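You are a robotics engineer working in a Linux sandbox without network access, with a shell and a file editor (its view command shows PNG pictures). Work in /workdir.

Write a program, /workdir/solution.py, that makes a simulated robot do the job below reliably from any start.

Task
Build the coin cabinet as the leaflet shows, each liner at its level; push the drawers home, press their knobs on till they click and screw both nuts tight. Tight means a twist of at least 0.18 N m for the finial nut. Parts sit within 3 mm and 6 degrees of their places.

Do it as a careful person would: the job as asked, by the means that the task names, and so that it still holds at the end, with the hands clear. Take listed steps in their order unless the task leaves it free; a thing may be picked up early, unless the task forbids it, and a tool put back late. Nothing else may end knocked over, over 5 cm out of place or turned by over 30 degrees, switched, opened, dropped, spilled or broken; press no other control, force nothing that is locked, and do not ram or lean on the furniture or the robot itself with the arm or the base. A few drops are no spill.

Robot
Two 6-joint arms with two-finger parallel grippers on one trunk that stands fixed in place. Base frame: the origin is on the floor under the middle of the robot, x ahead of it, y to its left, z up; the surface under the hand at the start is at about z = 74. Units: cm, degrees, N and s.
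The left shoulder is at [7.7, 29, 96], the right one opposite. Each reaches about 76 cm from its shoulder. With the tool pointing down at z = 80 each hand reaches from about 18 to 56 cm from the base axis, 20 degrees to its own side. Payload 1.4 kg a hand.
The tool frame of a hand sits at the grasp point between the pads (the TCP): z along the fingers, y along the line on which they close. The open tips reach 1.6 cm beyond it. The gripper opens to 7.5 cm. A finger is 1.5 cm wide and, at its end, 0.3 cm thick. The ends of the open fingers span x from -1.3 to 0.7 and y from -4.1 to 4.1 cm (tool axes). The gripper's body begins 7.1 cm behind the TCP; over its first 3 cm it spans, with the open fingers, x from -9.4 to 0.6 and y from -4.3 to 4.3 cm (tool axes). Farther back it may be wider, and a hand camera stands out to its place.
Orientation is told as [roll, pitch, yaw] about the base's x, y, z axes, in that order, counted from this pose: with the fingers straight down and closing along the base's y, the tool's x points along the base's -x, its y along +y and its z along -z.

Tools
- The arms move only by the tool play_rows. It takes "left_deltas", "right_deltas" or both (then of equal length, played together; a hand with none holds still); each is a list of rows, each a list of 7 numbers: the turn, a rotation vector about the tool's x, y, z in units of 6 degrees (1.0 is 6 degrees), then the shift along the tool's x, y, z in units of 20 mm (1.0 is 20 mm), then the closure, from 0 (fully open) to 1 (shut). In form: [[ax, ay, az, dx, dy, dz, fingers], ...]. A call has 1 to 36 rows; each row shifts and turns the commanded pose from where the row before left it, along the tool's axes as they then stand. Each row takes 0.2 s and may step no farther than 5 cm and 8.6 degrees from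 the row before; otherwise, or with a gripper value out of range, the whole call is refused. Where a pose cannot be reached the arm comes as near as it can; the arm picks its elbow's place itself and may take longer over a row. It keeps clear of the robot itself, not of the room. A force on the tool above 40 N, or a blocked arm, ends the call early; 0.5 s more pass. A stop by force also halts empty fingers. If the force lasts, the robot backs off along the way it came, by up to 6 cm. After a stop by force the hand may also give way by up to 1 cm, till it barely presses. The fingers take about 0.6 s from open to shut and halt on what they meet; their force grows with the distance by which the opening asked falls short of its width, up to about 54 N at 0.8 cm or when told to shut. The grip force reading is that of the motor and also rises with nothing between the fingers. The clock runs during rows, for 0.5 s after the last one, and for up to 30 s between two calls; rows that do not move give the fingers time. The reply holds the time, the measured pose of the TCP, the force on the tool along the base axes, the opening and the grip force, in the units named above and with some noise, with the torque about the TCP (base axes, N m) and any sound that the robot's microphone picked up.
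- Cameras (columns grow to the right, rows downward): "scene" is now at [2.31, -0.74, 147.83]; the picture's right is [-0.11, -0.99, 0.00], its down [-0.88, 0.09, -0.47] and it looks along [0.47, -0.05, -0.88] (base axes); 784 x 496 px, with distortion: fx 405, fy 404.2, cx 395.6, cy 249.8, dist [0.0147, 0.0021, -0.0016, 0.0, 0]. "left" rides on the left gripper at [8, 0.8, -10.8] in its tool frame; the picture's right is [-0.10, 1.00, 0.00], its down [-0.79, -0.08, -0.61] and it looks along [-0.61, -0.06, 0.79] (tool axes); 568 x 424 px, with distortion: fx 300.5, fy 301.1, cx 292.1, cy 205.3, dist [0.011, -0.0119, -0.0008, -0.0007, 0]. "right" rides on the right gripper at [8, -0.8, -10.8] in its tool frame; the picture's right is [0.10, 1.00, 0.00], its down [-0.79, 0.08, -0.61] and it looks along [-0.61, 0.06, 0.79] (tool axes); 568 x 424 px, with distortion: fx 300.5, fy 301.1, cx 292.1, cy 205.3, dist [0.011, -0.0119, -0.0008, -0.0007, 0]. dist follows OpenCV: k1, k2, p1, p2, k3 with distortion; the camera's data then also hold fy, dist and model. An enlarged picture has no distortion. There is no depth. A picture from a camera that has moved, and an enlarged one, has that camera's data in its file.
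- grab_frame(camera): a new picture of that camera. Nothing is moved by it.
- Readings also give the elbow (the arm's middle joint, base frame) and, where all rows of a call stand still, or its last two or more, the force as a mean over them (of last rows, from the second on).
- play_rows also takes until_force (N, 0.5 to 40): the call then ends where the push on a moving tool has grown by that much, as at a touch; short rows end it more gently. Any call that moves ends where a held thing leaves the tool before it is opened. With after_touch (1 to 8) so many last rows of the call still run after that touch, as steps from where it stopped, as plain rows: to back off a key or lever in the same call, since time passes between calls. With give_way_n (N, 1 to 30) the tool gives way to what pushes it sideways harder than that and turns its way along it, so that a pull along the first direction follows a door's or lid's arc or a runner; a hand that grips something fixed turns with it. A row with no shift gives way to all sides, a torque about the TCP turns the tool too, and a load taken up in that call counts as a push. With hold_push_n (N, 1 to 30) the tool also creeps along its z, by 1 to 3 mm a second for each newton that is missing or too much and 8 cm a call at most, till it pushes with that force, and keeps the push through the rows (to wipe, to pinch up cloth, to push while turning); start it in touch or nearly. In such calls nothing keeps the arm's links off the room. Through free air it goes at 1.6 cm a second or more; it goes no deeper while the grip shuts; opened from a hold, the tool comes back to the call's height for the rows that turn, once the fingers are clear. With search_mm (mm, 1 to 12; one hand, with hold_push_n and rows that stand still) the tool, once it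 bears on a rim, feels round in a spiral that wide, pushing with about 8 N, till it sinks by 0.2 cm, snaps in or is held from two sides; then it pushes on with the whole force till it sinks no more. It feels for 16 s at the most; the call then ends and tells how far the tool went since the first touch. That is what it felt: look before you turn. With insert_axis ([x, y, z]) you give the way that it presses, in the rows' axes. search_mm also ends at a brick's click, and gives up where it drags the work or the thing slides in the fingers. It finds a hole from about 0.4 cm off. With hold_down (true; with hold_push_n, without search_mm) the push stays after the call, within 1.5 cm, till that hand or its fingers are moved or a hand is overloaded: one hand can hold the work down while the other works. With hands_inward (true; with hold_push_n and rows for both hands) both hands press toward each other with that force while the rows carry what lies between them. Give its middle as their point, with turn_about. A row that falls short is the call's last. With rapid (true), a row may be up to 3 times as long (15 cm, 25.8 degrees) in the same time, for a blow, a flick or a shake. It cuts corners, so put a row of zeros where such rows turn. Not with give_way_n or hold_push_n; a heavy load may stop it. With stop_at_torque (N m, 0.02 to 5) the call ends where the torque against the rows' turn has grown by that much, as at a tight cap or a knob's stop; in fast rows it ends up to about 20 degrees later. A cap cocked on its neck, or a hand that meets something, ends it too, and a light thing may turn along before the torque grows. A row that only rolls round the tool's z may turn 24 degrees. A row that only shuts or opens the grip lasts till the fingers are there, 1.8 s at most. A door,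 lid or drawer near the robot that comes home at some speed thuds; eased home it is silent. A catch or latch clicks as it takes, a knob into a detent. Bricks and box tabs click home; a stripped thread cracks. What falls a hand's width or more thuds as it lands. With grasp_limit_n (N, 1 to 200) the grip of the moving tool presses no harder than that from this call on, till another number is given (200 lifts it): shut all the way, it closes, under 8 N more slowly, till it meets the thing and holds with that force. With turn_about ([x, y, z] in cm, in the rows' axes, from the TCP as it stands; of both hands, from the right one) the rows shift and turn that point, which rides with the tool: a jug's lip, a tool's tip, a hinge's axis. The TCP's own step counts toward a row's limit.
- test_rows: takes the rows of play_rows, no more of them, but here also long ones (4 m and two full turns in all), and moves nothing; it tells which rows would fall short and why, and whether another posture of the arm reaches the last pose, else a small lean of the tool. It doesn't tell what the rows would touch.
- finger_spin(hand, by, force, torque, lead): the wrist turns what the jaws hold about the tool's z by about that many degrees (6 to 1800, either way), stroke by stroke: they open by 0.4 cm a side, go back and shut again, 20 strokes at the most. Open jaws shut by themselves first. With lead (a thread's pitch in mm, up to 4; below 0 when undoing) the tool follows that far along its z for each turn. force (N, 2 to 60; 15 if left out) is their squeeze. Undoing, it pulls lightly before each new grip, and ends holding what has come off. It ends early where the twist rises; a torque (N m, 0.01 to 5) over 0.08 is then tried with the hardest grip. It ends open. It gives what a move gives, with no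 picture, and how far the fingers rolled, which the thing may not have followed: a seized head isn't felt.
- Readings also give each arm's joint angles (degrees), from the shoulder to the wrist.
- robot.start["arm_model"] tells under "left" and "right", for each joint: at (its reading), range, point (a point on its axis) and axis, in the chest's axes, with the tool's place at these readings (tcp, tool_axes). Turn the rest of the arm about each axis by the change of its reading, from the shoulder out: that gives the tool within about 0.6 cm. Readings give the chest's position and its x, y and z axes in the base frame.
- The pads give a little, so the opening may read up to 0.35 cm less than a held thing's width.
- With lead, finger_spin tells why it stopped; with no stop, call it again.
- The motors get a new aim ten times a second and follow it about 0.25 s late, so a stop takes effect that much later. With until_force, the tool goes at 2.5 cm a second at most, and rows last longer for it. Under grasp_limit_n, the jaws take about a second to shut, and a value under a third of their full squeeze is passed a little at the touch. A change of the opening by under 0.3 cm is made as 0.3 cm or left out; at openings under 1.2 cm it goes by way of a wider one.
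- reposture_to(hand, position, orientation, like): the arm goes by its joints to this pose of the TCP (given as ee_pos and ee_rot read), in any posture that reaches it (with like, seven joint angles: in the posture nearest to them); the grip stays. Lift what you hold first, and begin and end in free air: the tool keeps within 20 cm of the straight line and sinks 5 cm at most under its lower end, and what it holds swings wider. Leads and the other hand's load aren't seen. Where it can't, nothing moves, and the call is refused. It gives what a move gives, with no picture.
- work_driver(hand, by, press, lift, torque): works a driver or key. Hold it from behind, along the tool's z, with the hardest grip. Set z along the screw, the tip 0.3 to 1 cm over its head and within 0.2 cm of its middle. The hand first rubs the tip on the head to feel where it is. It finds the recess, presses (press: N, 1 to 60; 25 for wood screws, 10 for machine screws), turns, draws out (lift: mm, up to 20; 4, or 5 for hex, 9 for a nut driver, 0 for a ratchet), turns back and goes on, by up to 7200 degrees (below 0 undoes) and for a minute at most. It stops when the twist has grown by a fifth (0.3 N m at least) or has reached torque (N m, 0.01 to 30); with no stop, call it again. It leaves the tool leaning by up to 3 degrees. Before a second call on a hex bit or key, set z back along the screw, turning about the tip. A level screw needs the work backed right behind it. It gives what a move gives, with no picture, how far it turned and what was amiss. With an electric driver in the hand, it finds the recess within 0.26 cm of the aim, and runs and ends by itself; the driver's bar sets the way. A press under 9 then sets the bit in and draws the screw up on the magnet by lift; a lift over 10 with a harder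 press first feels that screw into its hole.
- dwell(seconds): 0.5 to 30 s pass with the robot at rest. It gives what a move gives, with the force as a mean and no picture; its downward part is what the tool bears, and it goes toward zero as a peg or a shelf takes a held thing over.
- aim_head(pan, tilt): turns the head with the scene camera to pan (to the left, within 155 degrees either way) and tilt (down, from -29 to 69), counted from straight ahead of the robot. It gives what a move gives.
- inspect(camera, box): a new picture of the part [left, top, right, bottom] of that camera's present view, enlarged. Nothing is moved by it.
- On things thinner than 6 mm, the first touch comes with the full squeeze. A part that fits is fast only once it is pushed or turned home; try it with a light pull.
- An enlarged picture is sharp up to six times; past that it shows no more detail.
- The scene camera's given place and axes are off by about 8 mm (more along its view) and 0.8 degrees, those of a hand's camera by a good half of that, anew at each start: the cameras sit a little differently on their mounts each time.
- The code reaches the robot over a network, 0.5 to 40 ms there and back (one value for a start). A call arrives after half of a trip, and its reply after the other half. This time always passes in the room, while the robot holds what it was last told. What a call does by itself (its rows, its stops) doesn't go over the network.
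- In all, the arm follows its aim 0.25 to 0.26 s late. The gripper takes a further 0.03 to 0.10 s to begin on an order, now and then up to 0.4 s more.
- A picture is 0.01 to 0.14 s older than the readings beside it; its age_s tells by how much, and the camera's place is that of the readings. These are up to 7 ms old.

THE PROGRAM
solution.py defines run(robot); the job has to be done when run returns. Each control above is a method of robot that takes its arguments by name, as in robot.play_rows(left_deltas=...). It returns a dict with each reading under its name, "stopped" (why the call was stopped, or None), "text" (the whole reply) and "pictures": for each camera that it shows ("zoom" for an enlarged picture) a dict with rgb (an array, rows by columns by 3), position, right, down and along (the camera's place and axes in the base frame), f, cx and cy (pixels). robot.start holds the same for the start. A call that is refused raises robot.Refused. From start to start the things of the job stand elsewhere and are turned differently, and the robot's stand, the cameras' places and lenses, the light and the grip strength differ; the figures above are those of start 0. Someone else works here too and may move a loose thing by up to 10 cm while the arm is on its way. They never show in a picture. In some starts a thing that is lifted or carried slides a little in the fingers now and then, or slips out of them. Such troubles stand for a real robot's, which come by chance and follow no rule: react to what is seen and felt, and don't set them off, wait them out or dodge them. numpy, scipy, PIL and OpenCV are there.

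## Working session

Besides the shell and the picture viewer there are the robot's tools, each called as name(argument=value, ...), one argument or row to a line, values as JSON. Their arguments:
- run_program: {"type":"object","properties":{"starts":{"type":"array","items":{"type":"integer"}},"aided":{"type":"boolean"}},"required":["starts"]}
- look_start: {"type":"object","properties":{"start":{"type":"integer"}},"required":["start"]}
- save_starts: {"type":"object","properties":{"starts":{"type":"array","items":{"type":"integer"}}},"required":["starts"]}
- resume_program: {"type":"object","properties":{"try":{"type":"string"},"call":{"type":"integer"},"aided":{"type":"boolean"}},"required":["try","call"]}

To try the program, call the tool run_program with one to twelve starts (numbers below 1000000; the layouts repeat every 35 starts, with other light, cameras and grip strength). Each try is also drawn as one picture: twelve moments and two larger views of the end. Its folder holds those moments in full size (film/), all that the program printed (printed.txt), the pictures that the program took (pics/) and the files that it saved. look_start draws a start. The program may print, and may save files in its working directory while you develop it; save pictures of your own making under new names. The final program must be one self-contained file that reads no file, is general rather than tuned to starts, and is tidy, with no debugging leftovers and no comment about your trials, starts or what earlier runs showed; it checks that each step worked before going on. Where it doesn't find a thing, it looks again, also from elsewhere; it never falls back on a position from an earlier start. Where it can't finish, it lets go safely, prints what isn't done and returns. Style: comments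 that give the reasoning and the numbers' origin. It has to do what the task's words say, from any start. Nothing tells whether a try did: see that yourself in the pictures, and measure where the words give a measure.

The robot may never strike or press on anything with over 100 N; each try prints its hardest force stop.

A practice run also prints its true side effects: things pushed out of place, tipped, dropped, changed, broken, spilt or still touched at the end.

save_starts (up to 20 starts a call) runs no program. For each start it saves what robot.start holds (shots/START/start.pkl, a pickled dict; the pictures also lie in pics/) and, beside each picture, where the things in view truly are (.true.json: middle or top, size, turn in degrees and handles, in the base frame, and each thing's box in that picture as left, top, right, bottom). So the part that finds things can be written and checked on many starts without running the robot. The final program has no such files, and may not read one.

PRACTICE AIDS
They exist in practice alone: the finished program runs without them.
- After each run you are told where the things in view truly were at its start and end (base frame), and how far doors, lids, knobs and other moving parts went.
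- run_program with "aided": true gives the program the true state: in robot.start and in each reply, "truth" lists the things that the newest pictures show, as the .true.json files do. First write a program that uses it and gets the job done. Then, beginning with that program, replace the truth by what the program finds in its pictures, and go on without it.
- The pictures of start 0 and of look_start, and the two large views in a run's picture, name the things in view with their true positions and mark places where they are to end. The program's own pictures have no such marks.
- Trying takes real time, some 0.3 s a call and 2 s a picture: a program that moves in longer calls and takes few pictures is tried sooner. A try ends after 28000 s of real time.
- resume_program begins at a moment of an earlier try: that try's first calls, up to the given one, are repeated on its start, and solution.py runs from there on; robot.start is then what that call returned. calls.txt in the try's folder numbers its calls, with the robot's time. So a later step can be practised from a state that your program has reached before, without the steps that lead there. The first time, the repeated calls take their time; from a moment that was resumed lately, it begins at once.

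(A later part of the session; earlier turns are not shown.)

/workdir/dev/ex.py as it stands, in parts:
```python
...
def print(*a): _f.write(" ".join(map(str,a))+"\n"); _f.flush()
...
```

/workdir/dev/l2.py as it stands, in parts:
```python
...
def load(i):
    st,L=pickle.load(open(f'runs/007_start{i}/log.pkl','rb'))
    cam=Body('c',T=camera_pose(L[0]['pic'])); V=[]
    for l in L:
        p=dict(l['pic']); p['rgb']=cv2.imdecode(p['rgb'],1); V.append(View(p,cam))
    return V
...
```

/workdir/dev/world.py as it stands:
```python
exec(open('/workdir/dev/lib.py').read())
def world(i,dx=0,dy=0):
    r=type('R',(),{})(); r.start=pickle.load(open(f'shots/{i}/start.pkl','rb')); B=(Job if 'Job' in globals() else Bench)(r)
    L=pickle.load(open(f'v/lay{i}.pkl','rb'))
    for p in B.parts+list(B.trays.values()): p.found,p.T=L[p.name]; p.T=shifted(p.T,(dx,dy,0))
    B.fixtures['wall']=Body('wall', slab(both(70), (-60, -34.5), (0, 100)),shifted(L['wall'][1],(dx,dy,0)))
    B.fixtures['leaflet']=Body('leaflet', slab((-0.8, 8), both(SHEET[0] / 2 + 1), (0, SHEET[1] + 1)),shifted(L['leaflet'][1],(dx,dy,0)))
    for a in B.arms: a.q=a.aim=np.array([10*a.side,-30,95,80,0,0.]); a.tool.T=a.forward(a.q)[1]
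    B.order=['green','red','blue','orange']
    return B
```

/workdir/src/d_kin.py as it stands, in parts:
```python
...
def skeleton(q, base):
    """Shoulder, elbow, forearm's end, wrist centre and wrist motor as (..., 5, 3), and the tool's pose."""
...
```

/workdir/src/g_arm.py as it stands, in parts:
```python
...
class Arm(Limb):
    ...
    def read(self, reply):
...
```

View /workdir/start0/pics/000_scene.png

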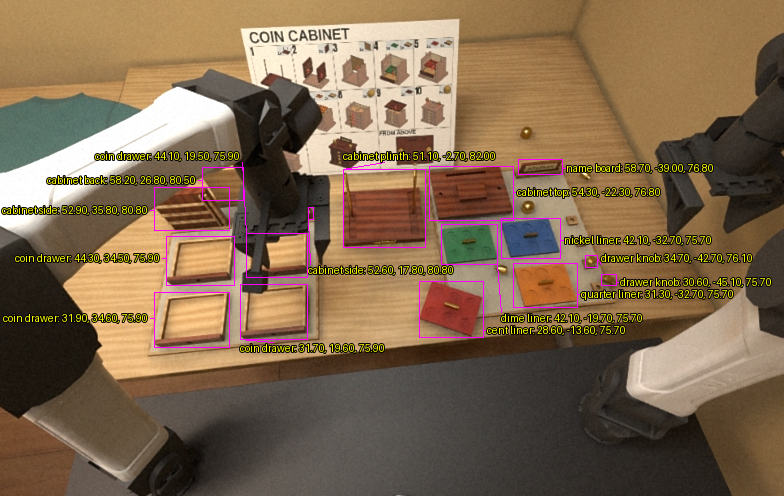

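```bash
cd /workdir; (python3 dev/p2.py "[(0,15),(5,15),(5,5),(5,-5)]" "[(40,-1,0),(43,-1,0),(46,-1,0),(42,-1,15),(45,-1,15)]" > v/o1.txt &  python3 dev/p2.py "[(-5,15),(-10,5),(-5,-5),(0,7)]" "[(38,-1,0),(41,-1,0),(44,-1,0),(40,-1,15),(43,-1,15)]" > v/o2.txt; wait); cat v/o1.txt v/o2.txt; python3 - <<'E'
import glob,json,numpy as np
for i in range(35):
    T={x['name']:x for f in glob.glob(f'shots/{i}/pics/*.true.json') for x in json.load(open(f))['things']}
    p=T.get('cabinet plinth'); t=T.get('cabinet top'); b=T.get('name board')
    print(i,p and np.round(p['centre'][:2],0),p and round(p['yaw']+90),t and np.round(np.array(t['centre'][:2])-(54.3,-22.3),0),end=' | ')
E
```

```text
dx,dy 0 15         Lside  Rside  back   drawer0-3                   knob0     knob3     top     nutL      nutR      board
 40  -1    0       l -2.6 l -0.6 l -2.4 l -2.5 l -2.3 l -0.3 l -0.7 -9.9/-2.0 -3.0/-1.0 r -0.2  -0.6/-9.9 -0.6/-9.9 r -1.9 
 43  -1    0       l -2.7 l -0.6 l -2.5 l -2.5 l -2.1 l -0.3 l -0.7 -0.8/-0.8 -0.8/-0.8 r -0.3  -0.6/-9.9 -0.7/-9.9 r -2.5 
 46  -1    0       l -3.2 l -0.6 l -2.7 l -2.5 l -1.8 l -0.3 l -0.6 -0.8/-0.8 -0.6/-0.6 l -0.3  -0.6/-9.9 -1.1/-9.9 r -2.9 
 42  -1   15       l -2.7 l -0.6 l -2.4 l -2.5 l -2.7 l -0.3 l -0.9 -0.8/-0.8 -0.8/-0.8 r -0.3  -0.6/-9.9 -0.8/-9.9 r -4.1 
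 45  -1   15       l -2.8 l -0.8 l -2.4 l -2.5 l -2.9 l -0.3 l -1.0 -0.8/-0.8 -0.6/-0.6 l -0.3  -0.6/-9.9 -1.2/-9.9    --  
dx,dy 5 15         Lside  Rside  back   drawer0-3                   knob0     knob3     top     nutL      nutR      board
 40  -1    0       l -4.1 l -2.1 l -4.5 l -1.9 l -2.3 l -0.3 l -0.6 -9.9/-2.0 -3.0/-1.0 r -0.5  -0.6/-9.9 -0.6/-9.9 r -3.1 
 43  -1    0       l -4.2 l -2.1 l -4.5 l -1.9 l -2.1 l -0.3 l -0.6 -0.8/-0.8 -0.8/-0.8 r -0.8  -0.6/-9.9 -0.7/-9.9 r -3.7 
 46  -1    0       l -4.7 l -2.1 l -4.5 l -1.9 l -1.8 l -0.3 l -0.7 -0.8/-0.8 -0.6/-0.6 r -1.8  -0.6/-9.9 -1.1/-9.9 r -4.3 
 42  -1   15       l -4.1 l -2.1 l -4.5 l -1.9 l -2.5 l -0.3 l -0.7 -0.8/-0.8 -0.8/-0.8 r -0.3  -0.6/-9.9 -0.8/-9.9 r -5.0 
 45  -1   15       l -4.3 l -2.1 l -4.5 l -1.9 l -2.5 l -0.3 l -0.7 -0.8/-0.8 -0.6/-0.6 r -0.4  -0.6/-9.9 -1.2/-9.9    --  
dx,dy 5 5         Lside  Rside  back   drawer0-3                   knob0     knob3     top     nutL      nutR      board
 40  -1    0       l -2.9 l -3.1    --  l -1.3 l -1.3 l -0.2 l -0.3 -9.9/-2.4 -3.1/-1.7 r -0.2  -0.6/-9.9 -1.5/-0.8 r -3.5 
 43  -1    0       l -3.1 l -3.1    --  l -1.3 l -1.3 l -0.2 l -0.3 -0.8/-0.8 -0.8/-0.8 r -0.2  -0.7/-9.9 -9.9/-1.0 r -3.6 
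 46  -1    0       l -3.1 l -3.2    --  l -1.3 l -1.3 l -0.2 l -0.4 -0.8/-0.8 -0.6/-0.6 r -0.3  -0.8/-9.9 -9.9/-2.1 r -4.5 
 42  -1   15       l -3.1 l -3.3    --  l -1.3 l -1.3 l -0.2 l -0.4 -0.8/-0.8 -0.8/-0.8 r -0.2  -0.6/-9.9 -9.9/-1.2 r -4.5 
 45  -1   15       l -3.1 r -3.3    --  l -1.3 l -1.3 l -0.2 l -0.4 -0.8/-0.8 -0.6/-0.6 r -0.2  -0.7/-9.9 -9.9/-9.9    --  
dx,dy 5 -5         Lside  Rside  back   drawer0-3                   knob0     knob3     top     nutL      nutR      board
 40  -1    0       l -2.5 r -1.3 l -4.7 l -1.3 l -0.3 l -0.2 l -0.2 -2.2/-9.9 -1.4/-2.6 r -0.2  -0.9/-1.0 -9.9/-0.6 r -4.1 
 43  -1    0       l -2.5 r -1.1 l -4.8 l -1.3 l -0.3 l -0.2 l -0.2 -0.8/-0.8 -0.8/-0.8 r -0.2  -1.4/-1.7 -9.9/-0.6 r -5.9 
 46  -1    0       l -2.5 r -0.9 l -5.0 l -1.3 l -0.3 l -0.3 l -0.3 -0.8/-0.8 -0.6/-0.6 r -0.2  -9.9/-9.9 -9.9/-0.8    --  
 42  -1   15       l -2.5 r -1.7 l -4.7 l -1.3 l -0.3 l -0.2 l -0.3 -0.8/-0.8 -0.7/-1.0 r -0.2  -1.0/-1.0 -9.9/-0.7    --  
 45  -1   15       l -2.6 r -1.2 l -4.7 l -1.3 l -0.3 l -0.3 l -0.3 -0.8/-0.8 -0.6/-0.6 r -0.2  -1.6/-1.8 -9.9/-0.8    --  
dx,dy -5 15         Lside  Rside  back   drawer0-3                   knob0     knob3     top     nutL      nutR      board
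 38  -1    0       l -2.0 l -0.2 l -0.7 l -3.5 l -2.3 l -0.3 l -0.8 -9.9/-9.9 -9.9/-0.9 r -0.2  -0.6/-9.9 -0.6/-9.9 r -0.3 
 41  -1    0       l -2.0 l -0.2 l -0.7 l -3.5 l -2.2 l -0.3 l -0.7 -0.9/-0.8 -2.9/-1.0 r -0.2  -0.6/-9.9 -0.7/-9.9 r -0.5 
 44  -1    0       l -2.2 l -0.2 l -0.8 l -3.5 l -2.0 l -0.3 l -0.6 -0.8/-0.8 -0.6/-0.6 l -0.3  -0.6/-9.9 -0.8/-9.9 r -1.2 
 40  -1   15       l -2.0 l -0.3 l -0.6 l -3.5 l -3.4 l -0.3 l -1.2 -0.8/-0.8 -1.3/-1.5 l -0.3  -0.6/-9.9 -0.7/-9.9 r -1.6 
 43  -1   15       l -2.1 l -0.3 l -0.6 l -3.5 l -3.5 l -0.3 l -1.3 -0.8/-0.8 -0.6/-0.6 l -0.3  -0.6/-9.9 -0.9/-9.9    --  
dx,dy -10 5         Lside  Rside  back   drawer0-3                   knob0     knob3     top     nutL      nutR      board
 38  -1    0       l -0.6 l -0.8 l -0.4    --     --  l -0.2 l -0.3 -9.9/-9.9 -2.8/-1.5 r -0.1  -0.6/-9.9 -1.0/-0.7 r -0.4 
 41  -1    0       l -0.9 r -0.8 l -0.6    --     --  l -0.2 l -0.3 -0.8/-0.8 -3.5/-1.8 r -0.1  -0.6/-9.9 -1.6/-0.8 r -0.7 
 44  -1    0       l -1.3 r -0.8 l -0.7    --     --  l -0.2 l -0.4 -0.8/-0.8 -0.6/-0.6 r -0.2  -0.7/-9.9 -9.9/-1.2 r -1.6 
 40  -1   15       l -0.9 r -0.4 l -0.3    --     --  l -0.2 l -0.4 -0.8/-0.8 -1.1/-9.9 r -0.1  -0.6/-9.9 -1.7/-0.9 r -0.4 
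 43  -1   15       l -1.3 r -0.8 l -0.4    --     --  l -0.2 l -0.5 -0.8/-0.8 -0.6/-0.6 r -0.2  -0.6/-9.9 -9.9/-1.5 r -1.2 
dx,dy -5 -5         Lside  Rside  back   drawer0-3                   knob0     knob3     top     nutL      nutR      board
 38  -1    0       l -0.3 r -0.4 l -0.8 r -1.3 l -0.3 l -0.2 l -0.2 -9.9/-9.9 -1.2/-2.7 r -0.1  -0.8/-0.8 -9.9/-0.6 r -0.4 
 41  -1    0       l -0.4 r -0.3 l -1.3 r -1.3 l -0.3 l -0.2 l -0.2 -0.8/-0.8 -1.5/-3.1 r -0.1  -1.0/-1.2 -9.9/-0.6 r -0.8 
 44  -1    0       l -0.5 r -0.3 l -2.3 r -1.3 l -0.3 l -0.2 l -0.3 -0.8/-0.8 -0.6/-0.6 r -0.1  -1.9/-2.5 -9.9/-0.7 r -2.0 
 40  -1   15       l -0.6 r -0.3 l -0.8 r -1.3 l -0.3 l -0.2 l -0.2 -0.8/-0.9 -0.5/-9.9 r -0.1  -0.8/-0.8 -9.9/-0.6 r -1.2 
 43  -1   15       l -0.8 r -0.3 l -0.9 r -1.3 l -0.3 l -0.2 l -0.3 -0.8/-0.8 -0.6/-0.6 r -0.1  -1.1/-1.2 -9.9/-0.7 r -2.3 
dx,dy 0 7         Lside  Rside  back   drawer0-3                   knob0     knob3     top     nutL      nutR      board
 38  -1    0       l -1.6 l -1.5 l -2.5 l -1.3 l -1.5 l -0.2 l -0.3 -9.9/-9.9 -2.7/-1.2 r -0.1  -0.6/-9.9 -0.8/-0.8 r -2.0 
 41  -1    0       l -1.9 r -1.5 l -2.6 l -1.3 l -1.5 l -0.2 l -0.3 -0.8/-0.8 -3.1/-1.5 r -0.1  -0.6/-9.9 -1.2/-1.0 r -2.1 
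 44  -1    0       l -2.2 l -2.0 l -2.7 l -1.3 l -1.5 l -0.2 l -0.4 -0.8/-0.8 -0.6/-0.6 r -0.2  -0.7/-9.9 -2.5/-1.9 r -2.4 
 40  -1   15       l -1.8 r -1.5 l -2.5 l -1.3 l -1.5 l -0.2 l -0.3 -0.8/-0.8 -1.1/-9.9 r -0.2  -0.6/-9.9 -1.2/-1.1 r -2.5 
 43  -1   15       l -2.2 r -1.5 l -2.5 l -1.3 l -1.5 l -0.2 l -0.4 -0.8/-0.8 -0.6/-0.6 r -0.2  -0.6/-9.9 -9.9/-2.7 r -3.4 
0 [51. -3.] -2 [0. 0.] | 1 [58. -2.] 1 [5. 0.] | 2 [40. 14.] -3 [-10.  15.] | 3 [53. -2.] 6 [0. 0.] | 4 [49. 15.] 1 [ 0. 15.] | 5 [53. -4.] 2 [ 0. -5.] | 6 [52.  9.] -5 [-0. 11.] | 7 [50.  3.] 13 [0. 5.] | 8 [53.  4.] 9 [0. 5.] | 9 [49.  4.] 182 [-5.  5.] | 10 [49.  8.] 259 [ 0. 10.] | 11 [46. 10.] 1 [-5. 10.] | 12 [56. -1.] 162 [5. 0.] | 13 [50.  8.] 107 [-1. 10.] | 14 [44.  5.] -6 [-5.  5.] | 15 [51. -7.] 169 [ 0. -5.] | 16 [57. 14.] -9 [ 5. 15.] | 17 [46. -3.] -3 [-5.  0.] | 18 [51. 12.] -83 [ 0. 15.] | 19 [46. 15.] -9 [-5. 15.] | 20 [43.  4.] 1 [-5.  5.] | 21 [55. -7.] 4 [ 5. -5.] | 22 [47. -2.] -7 [-5.  0.] | 23 [55.  9.] -12 [ 5. 10.] | 24 [45. 14.] 69 [-6. 16.] | 25 [55.  9.] -15 [ 5. 10.] | 26 [50. -7.] 79 [ 0. -5.] | 27 [44.  9.] -23 [-5. 10.] | 28 [49.  0.] 112 [0. 0.] | 29 [58. 10.] -5 [ 5. 10.] | 30 [50. 16.] -4 [ 0. 15.] | 31 [49.  8.] 266 [ 0. 10.] | 32 [46.  4.] 15 [-5.  5.] | 33 [54. -5.] -66 [ 5. -5.] | 34 [54.  8.] -13 [ 5. 10.] | 
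```

```bash
cd /workdir; head -20 runs/013_start5/calls.txt; ls runs/013_start5 runs/013_start5/pics | head -30; cat dev/ex.py | head -60; (python3 dev/p2.py "[(5,0)]" "[(43,-1,0)]" &  python3 dev/p2.py "[(5,10),(-10,15)]" "[(43,-1,0)]"; wait); python3 - <<'E'
exec(open('/workdir/dev/lib.py').read())
print(skeleton(np.array([10,-30,95,80,0,0.]),np.array([6,30,96.])))
for i in range(12):
    L=pickle.load(open(f'v/lay{i}.pkl','rb')); print(i,L['leaflet'][1][:3,3],round(math.degrees(math.atan2(-L['leaflet'][1][0,1],L['leaflet'][1][1,1]))),L['left tray'][1][:2,3],L['right tray'][1][:2,3])
E
```

```text
1 4.2 s play_rows
2 8.0 s play_rows
3 9.2 s play_rows
4 10.6 s play_rows
5 11.8 s play_rows
6 13.2 s play_rows
7 14.5 s play_rows
8 15.8 s play_rows
9 17.2 s play_rows
10 18.5 s play_rows
11 19.8 s play_rows
12 21.1 s play_rows
13 21.8 s play_rows
14 23.5 s play_rows
15 25.2 s play_rows
16 26.9 s play_rows
17 28.6 s play_rows
18 30.3 s play_rows
19 32.0 s play_rows
20 33.7 s play_rows
runs/013_start5:
calls.txt
dbg.txt
film
film.png
pics
printed.txt
solution.py

runs/013_start5/pics:
000_left.json
000_left.png
000_right.json
000_right.png
000_scene.json
000_scene.png
import numpy as np, cv2, pickle, os, time
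_f=open("dbg.txt","w")
def print(*a): _f.write(" ".join(map(str,a))+"\n"); _f.flush()
from scipy.spatial.transform import Rotation as Ro
np.set_printoptions(precision=1,suppress=True,linewidth=160)
R0=np.diag([-1.,1,-1])
def Rof(rpy): return Ro.from_euler('xyz',rpy,degrees=True).as_matrix()@R0
def rpy(R): return Ro.from_matrix(R@R0).as_euler('xyz',degrees=True)
class X:
    def __init__(s,robot):
        s.r=robot; s.last=robot.start; s.cmd={h:s.pose(h) for h in('left','right')}; s.g={'left':0,'right':0}; s.log=[]
    def pose(s,h): return np.array(s.last[h+'_ee_pos']),Rof(s.last[h+'_ee_rot'])
    def go(s,h,p,R,g=None,step=3.,ang=7.,hold=0,**k):
        if g is not None: s.g[h]=g
        if np.shape(R)==(3,): R=Rof(R)
        p=np.array(p,float); p0,Ra=s.cmd[h]
        rv=Ro.from_matrix(Ra.T@R).as_rotvec()
        n=int(max(1,np.ceil(np.linalg.norm(p-p0)/step),np.ceil(np.degrees(np.linalg.norm(rv))/ang)))
        rows=[]
        for i in range(n):
            Ri=Ra@Ro.from_rotvec(rv*i/n).as_matrix()
            rows.append([*(np.degrees(rv)/n/6),*(Ri.T@(p-p0)/n/2),s.g[h]])
        rows+=[[0]*6+[s.g[h]]]*hold
        t=time.time()
        for i in range(0,len(rows),36):
            s.last=s.r.play_rows(**{h+'_deltas':[[float(v) for v in r] for r in rows[i:i+36]]},**k)
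        s.cmd[h]=(p,R); q,Q=s.pose(h)
        extra={k:v for k,v in s.last.items() if k not in s.r.start and k not in('truth',) and 'joints allow' not in k}
        if extra: print('   EXTRA',extra)
        if np.linalg.norm(q-p)>1 or np.degrees(Ro.from_matrix(Q@R.T).magnitude())>3: s.cmd[h]=(q,Q)
        print(h,'cmd',p,rpy(R),'err',q-p,np.degrees(Ro.from_matrix(Q@R.T).as_rotvec()),'F',s.last[h+'_wrist_force'],'open',s.last[h+'_opening'],s.last['stopped'],'rows',len(rows),'t',s.last['t'],'real %.1f'%(time.time()-t))
    def pic(s,cam,box=None,tag=''):
        t=time.time()
        r=s.r.grab_frame(camera=cam) if box is None else s.r.inspect(camera=cam,box=[int(b) for b in box])
        p=r['pictures'][cam if box is None else 'zoom']
        s.log.append(dict(cam=cam,tag=tag,pic=p,read={k:v for k,v in s.last.items() if k!='pictures'},truth=r.get('truth')))
        print('pic',len(s.log)-1,cam,tag,p['rgb'].shape,'real %.1f'%(time.time()-t))
        return p
    def save(s): pickle.dump((s.r.start,s.log),open('log.pkl','wb'))
def pr(p,X):
    d=np.array(X)-p['position']; z=d@p['along']
    return np.array([p['cx']+p['f']*(d@p['right'])/z,p['cy']+p['f']*(d@p['down'])/z])
dx,dy 5 10         Lside  Rside  back   drawer0-3                   knob0     knob3     top     nutL      nutR      board
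 43  -1    0       l -3.4 l -2.5 l -4.9 l -1.3 l -1.6 l -0.2 l -0.4 -0.8/-0.8 -0.8/-0.8 r -0.3  -0.6/-9.9 -1.0/-9.9 r -3.4 
dx,dy 5 0         Lside  Rside  back   drawer0-3                   knob0     knob3     top     nutL      nutR      board
 43  -1    0       l -2.7 r -2.1 l -6.1 l -1.3 l -0.5 l -0.2 l -0.3 -0.8/-0.8 -0.8/-0.8 r -0.2  -0.8/-9.9 -9.9/-0.7 r -5.0 
dx,dy -10 15         Lside  Rside  back   drawer0-3                   knob0     knob3     top     nutL      nutR      board
 43  -1    0       l -2.4 l -0.2 l -0.3    --  l -2.1 l -0.3 l -0.6 -0.8/-0.8 -0.8/-0.8 l -0.2  -0.6/-9.9 -0.7/-9.9 r -1.2 
(array([[  7.97,  30.35,  96.  ],
       [ -5.03,  28.06, 118.86],
       [ 14.34,  31.47, 134.65],
       [ 18.52,  32.21, 128.59],
       [ 22.15,  32.85, 131.17]]), array([[ -0.81,  -0.17,   0.56,  24.37],
       [ -0.14,   0.98,   0.1 ,  33.24],
       [ -0.57,   0.  ,  -0.82, 112.44],
       [  0.  ,   0.  ,   0.  ,   1.  ]]))
0 [63.74  0.4  74.  ] -2 [42.6  26.84] [ 43.28 -29.46]
1 [69.63 -1.85 74.  ] 3 [48.36 26.85] [ 48.93 -29.26]
2 [55.63 11.17 74.  ] 2 [34.94 42.15] [ 34.65 -14.23]
3 [63.47 -2.58 74.  ] -6 [43.36 26.04] [ 42.38 -30.19]
4 [65.01 10.28 74.  ] 6 [43.52 42.25] [ 42.94 -14.04]
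5 [63.6  -5.32 74.  ] 1 [46.19 21.75] [ 43.23 -34.71]
6 [63.87 13.09 74.  ] -1 [43.08 37.71] [ 43.34 -17.69]
7 [64.2   4.07 74.  ] 5 [43.5  31.46] [ 42.47 -24.92]
8 [65.21  4.85 74.  ] -6 [43.92 32.56] [ 43.13 -23.74]
9 [60.05  2.76 74.  ] -1 [39.53 31.97] [ 39.38 -24.53]
10 [66.24  0.73 74.  ] -4 [44.59 37.43] [ 44.1  -18.82]
11 [60.45 14.36 74.  ] -3 [39.65 36.52] [ 36.72 -19.79]
```

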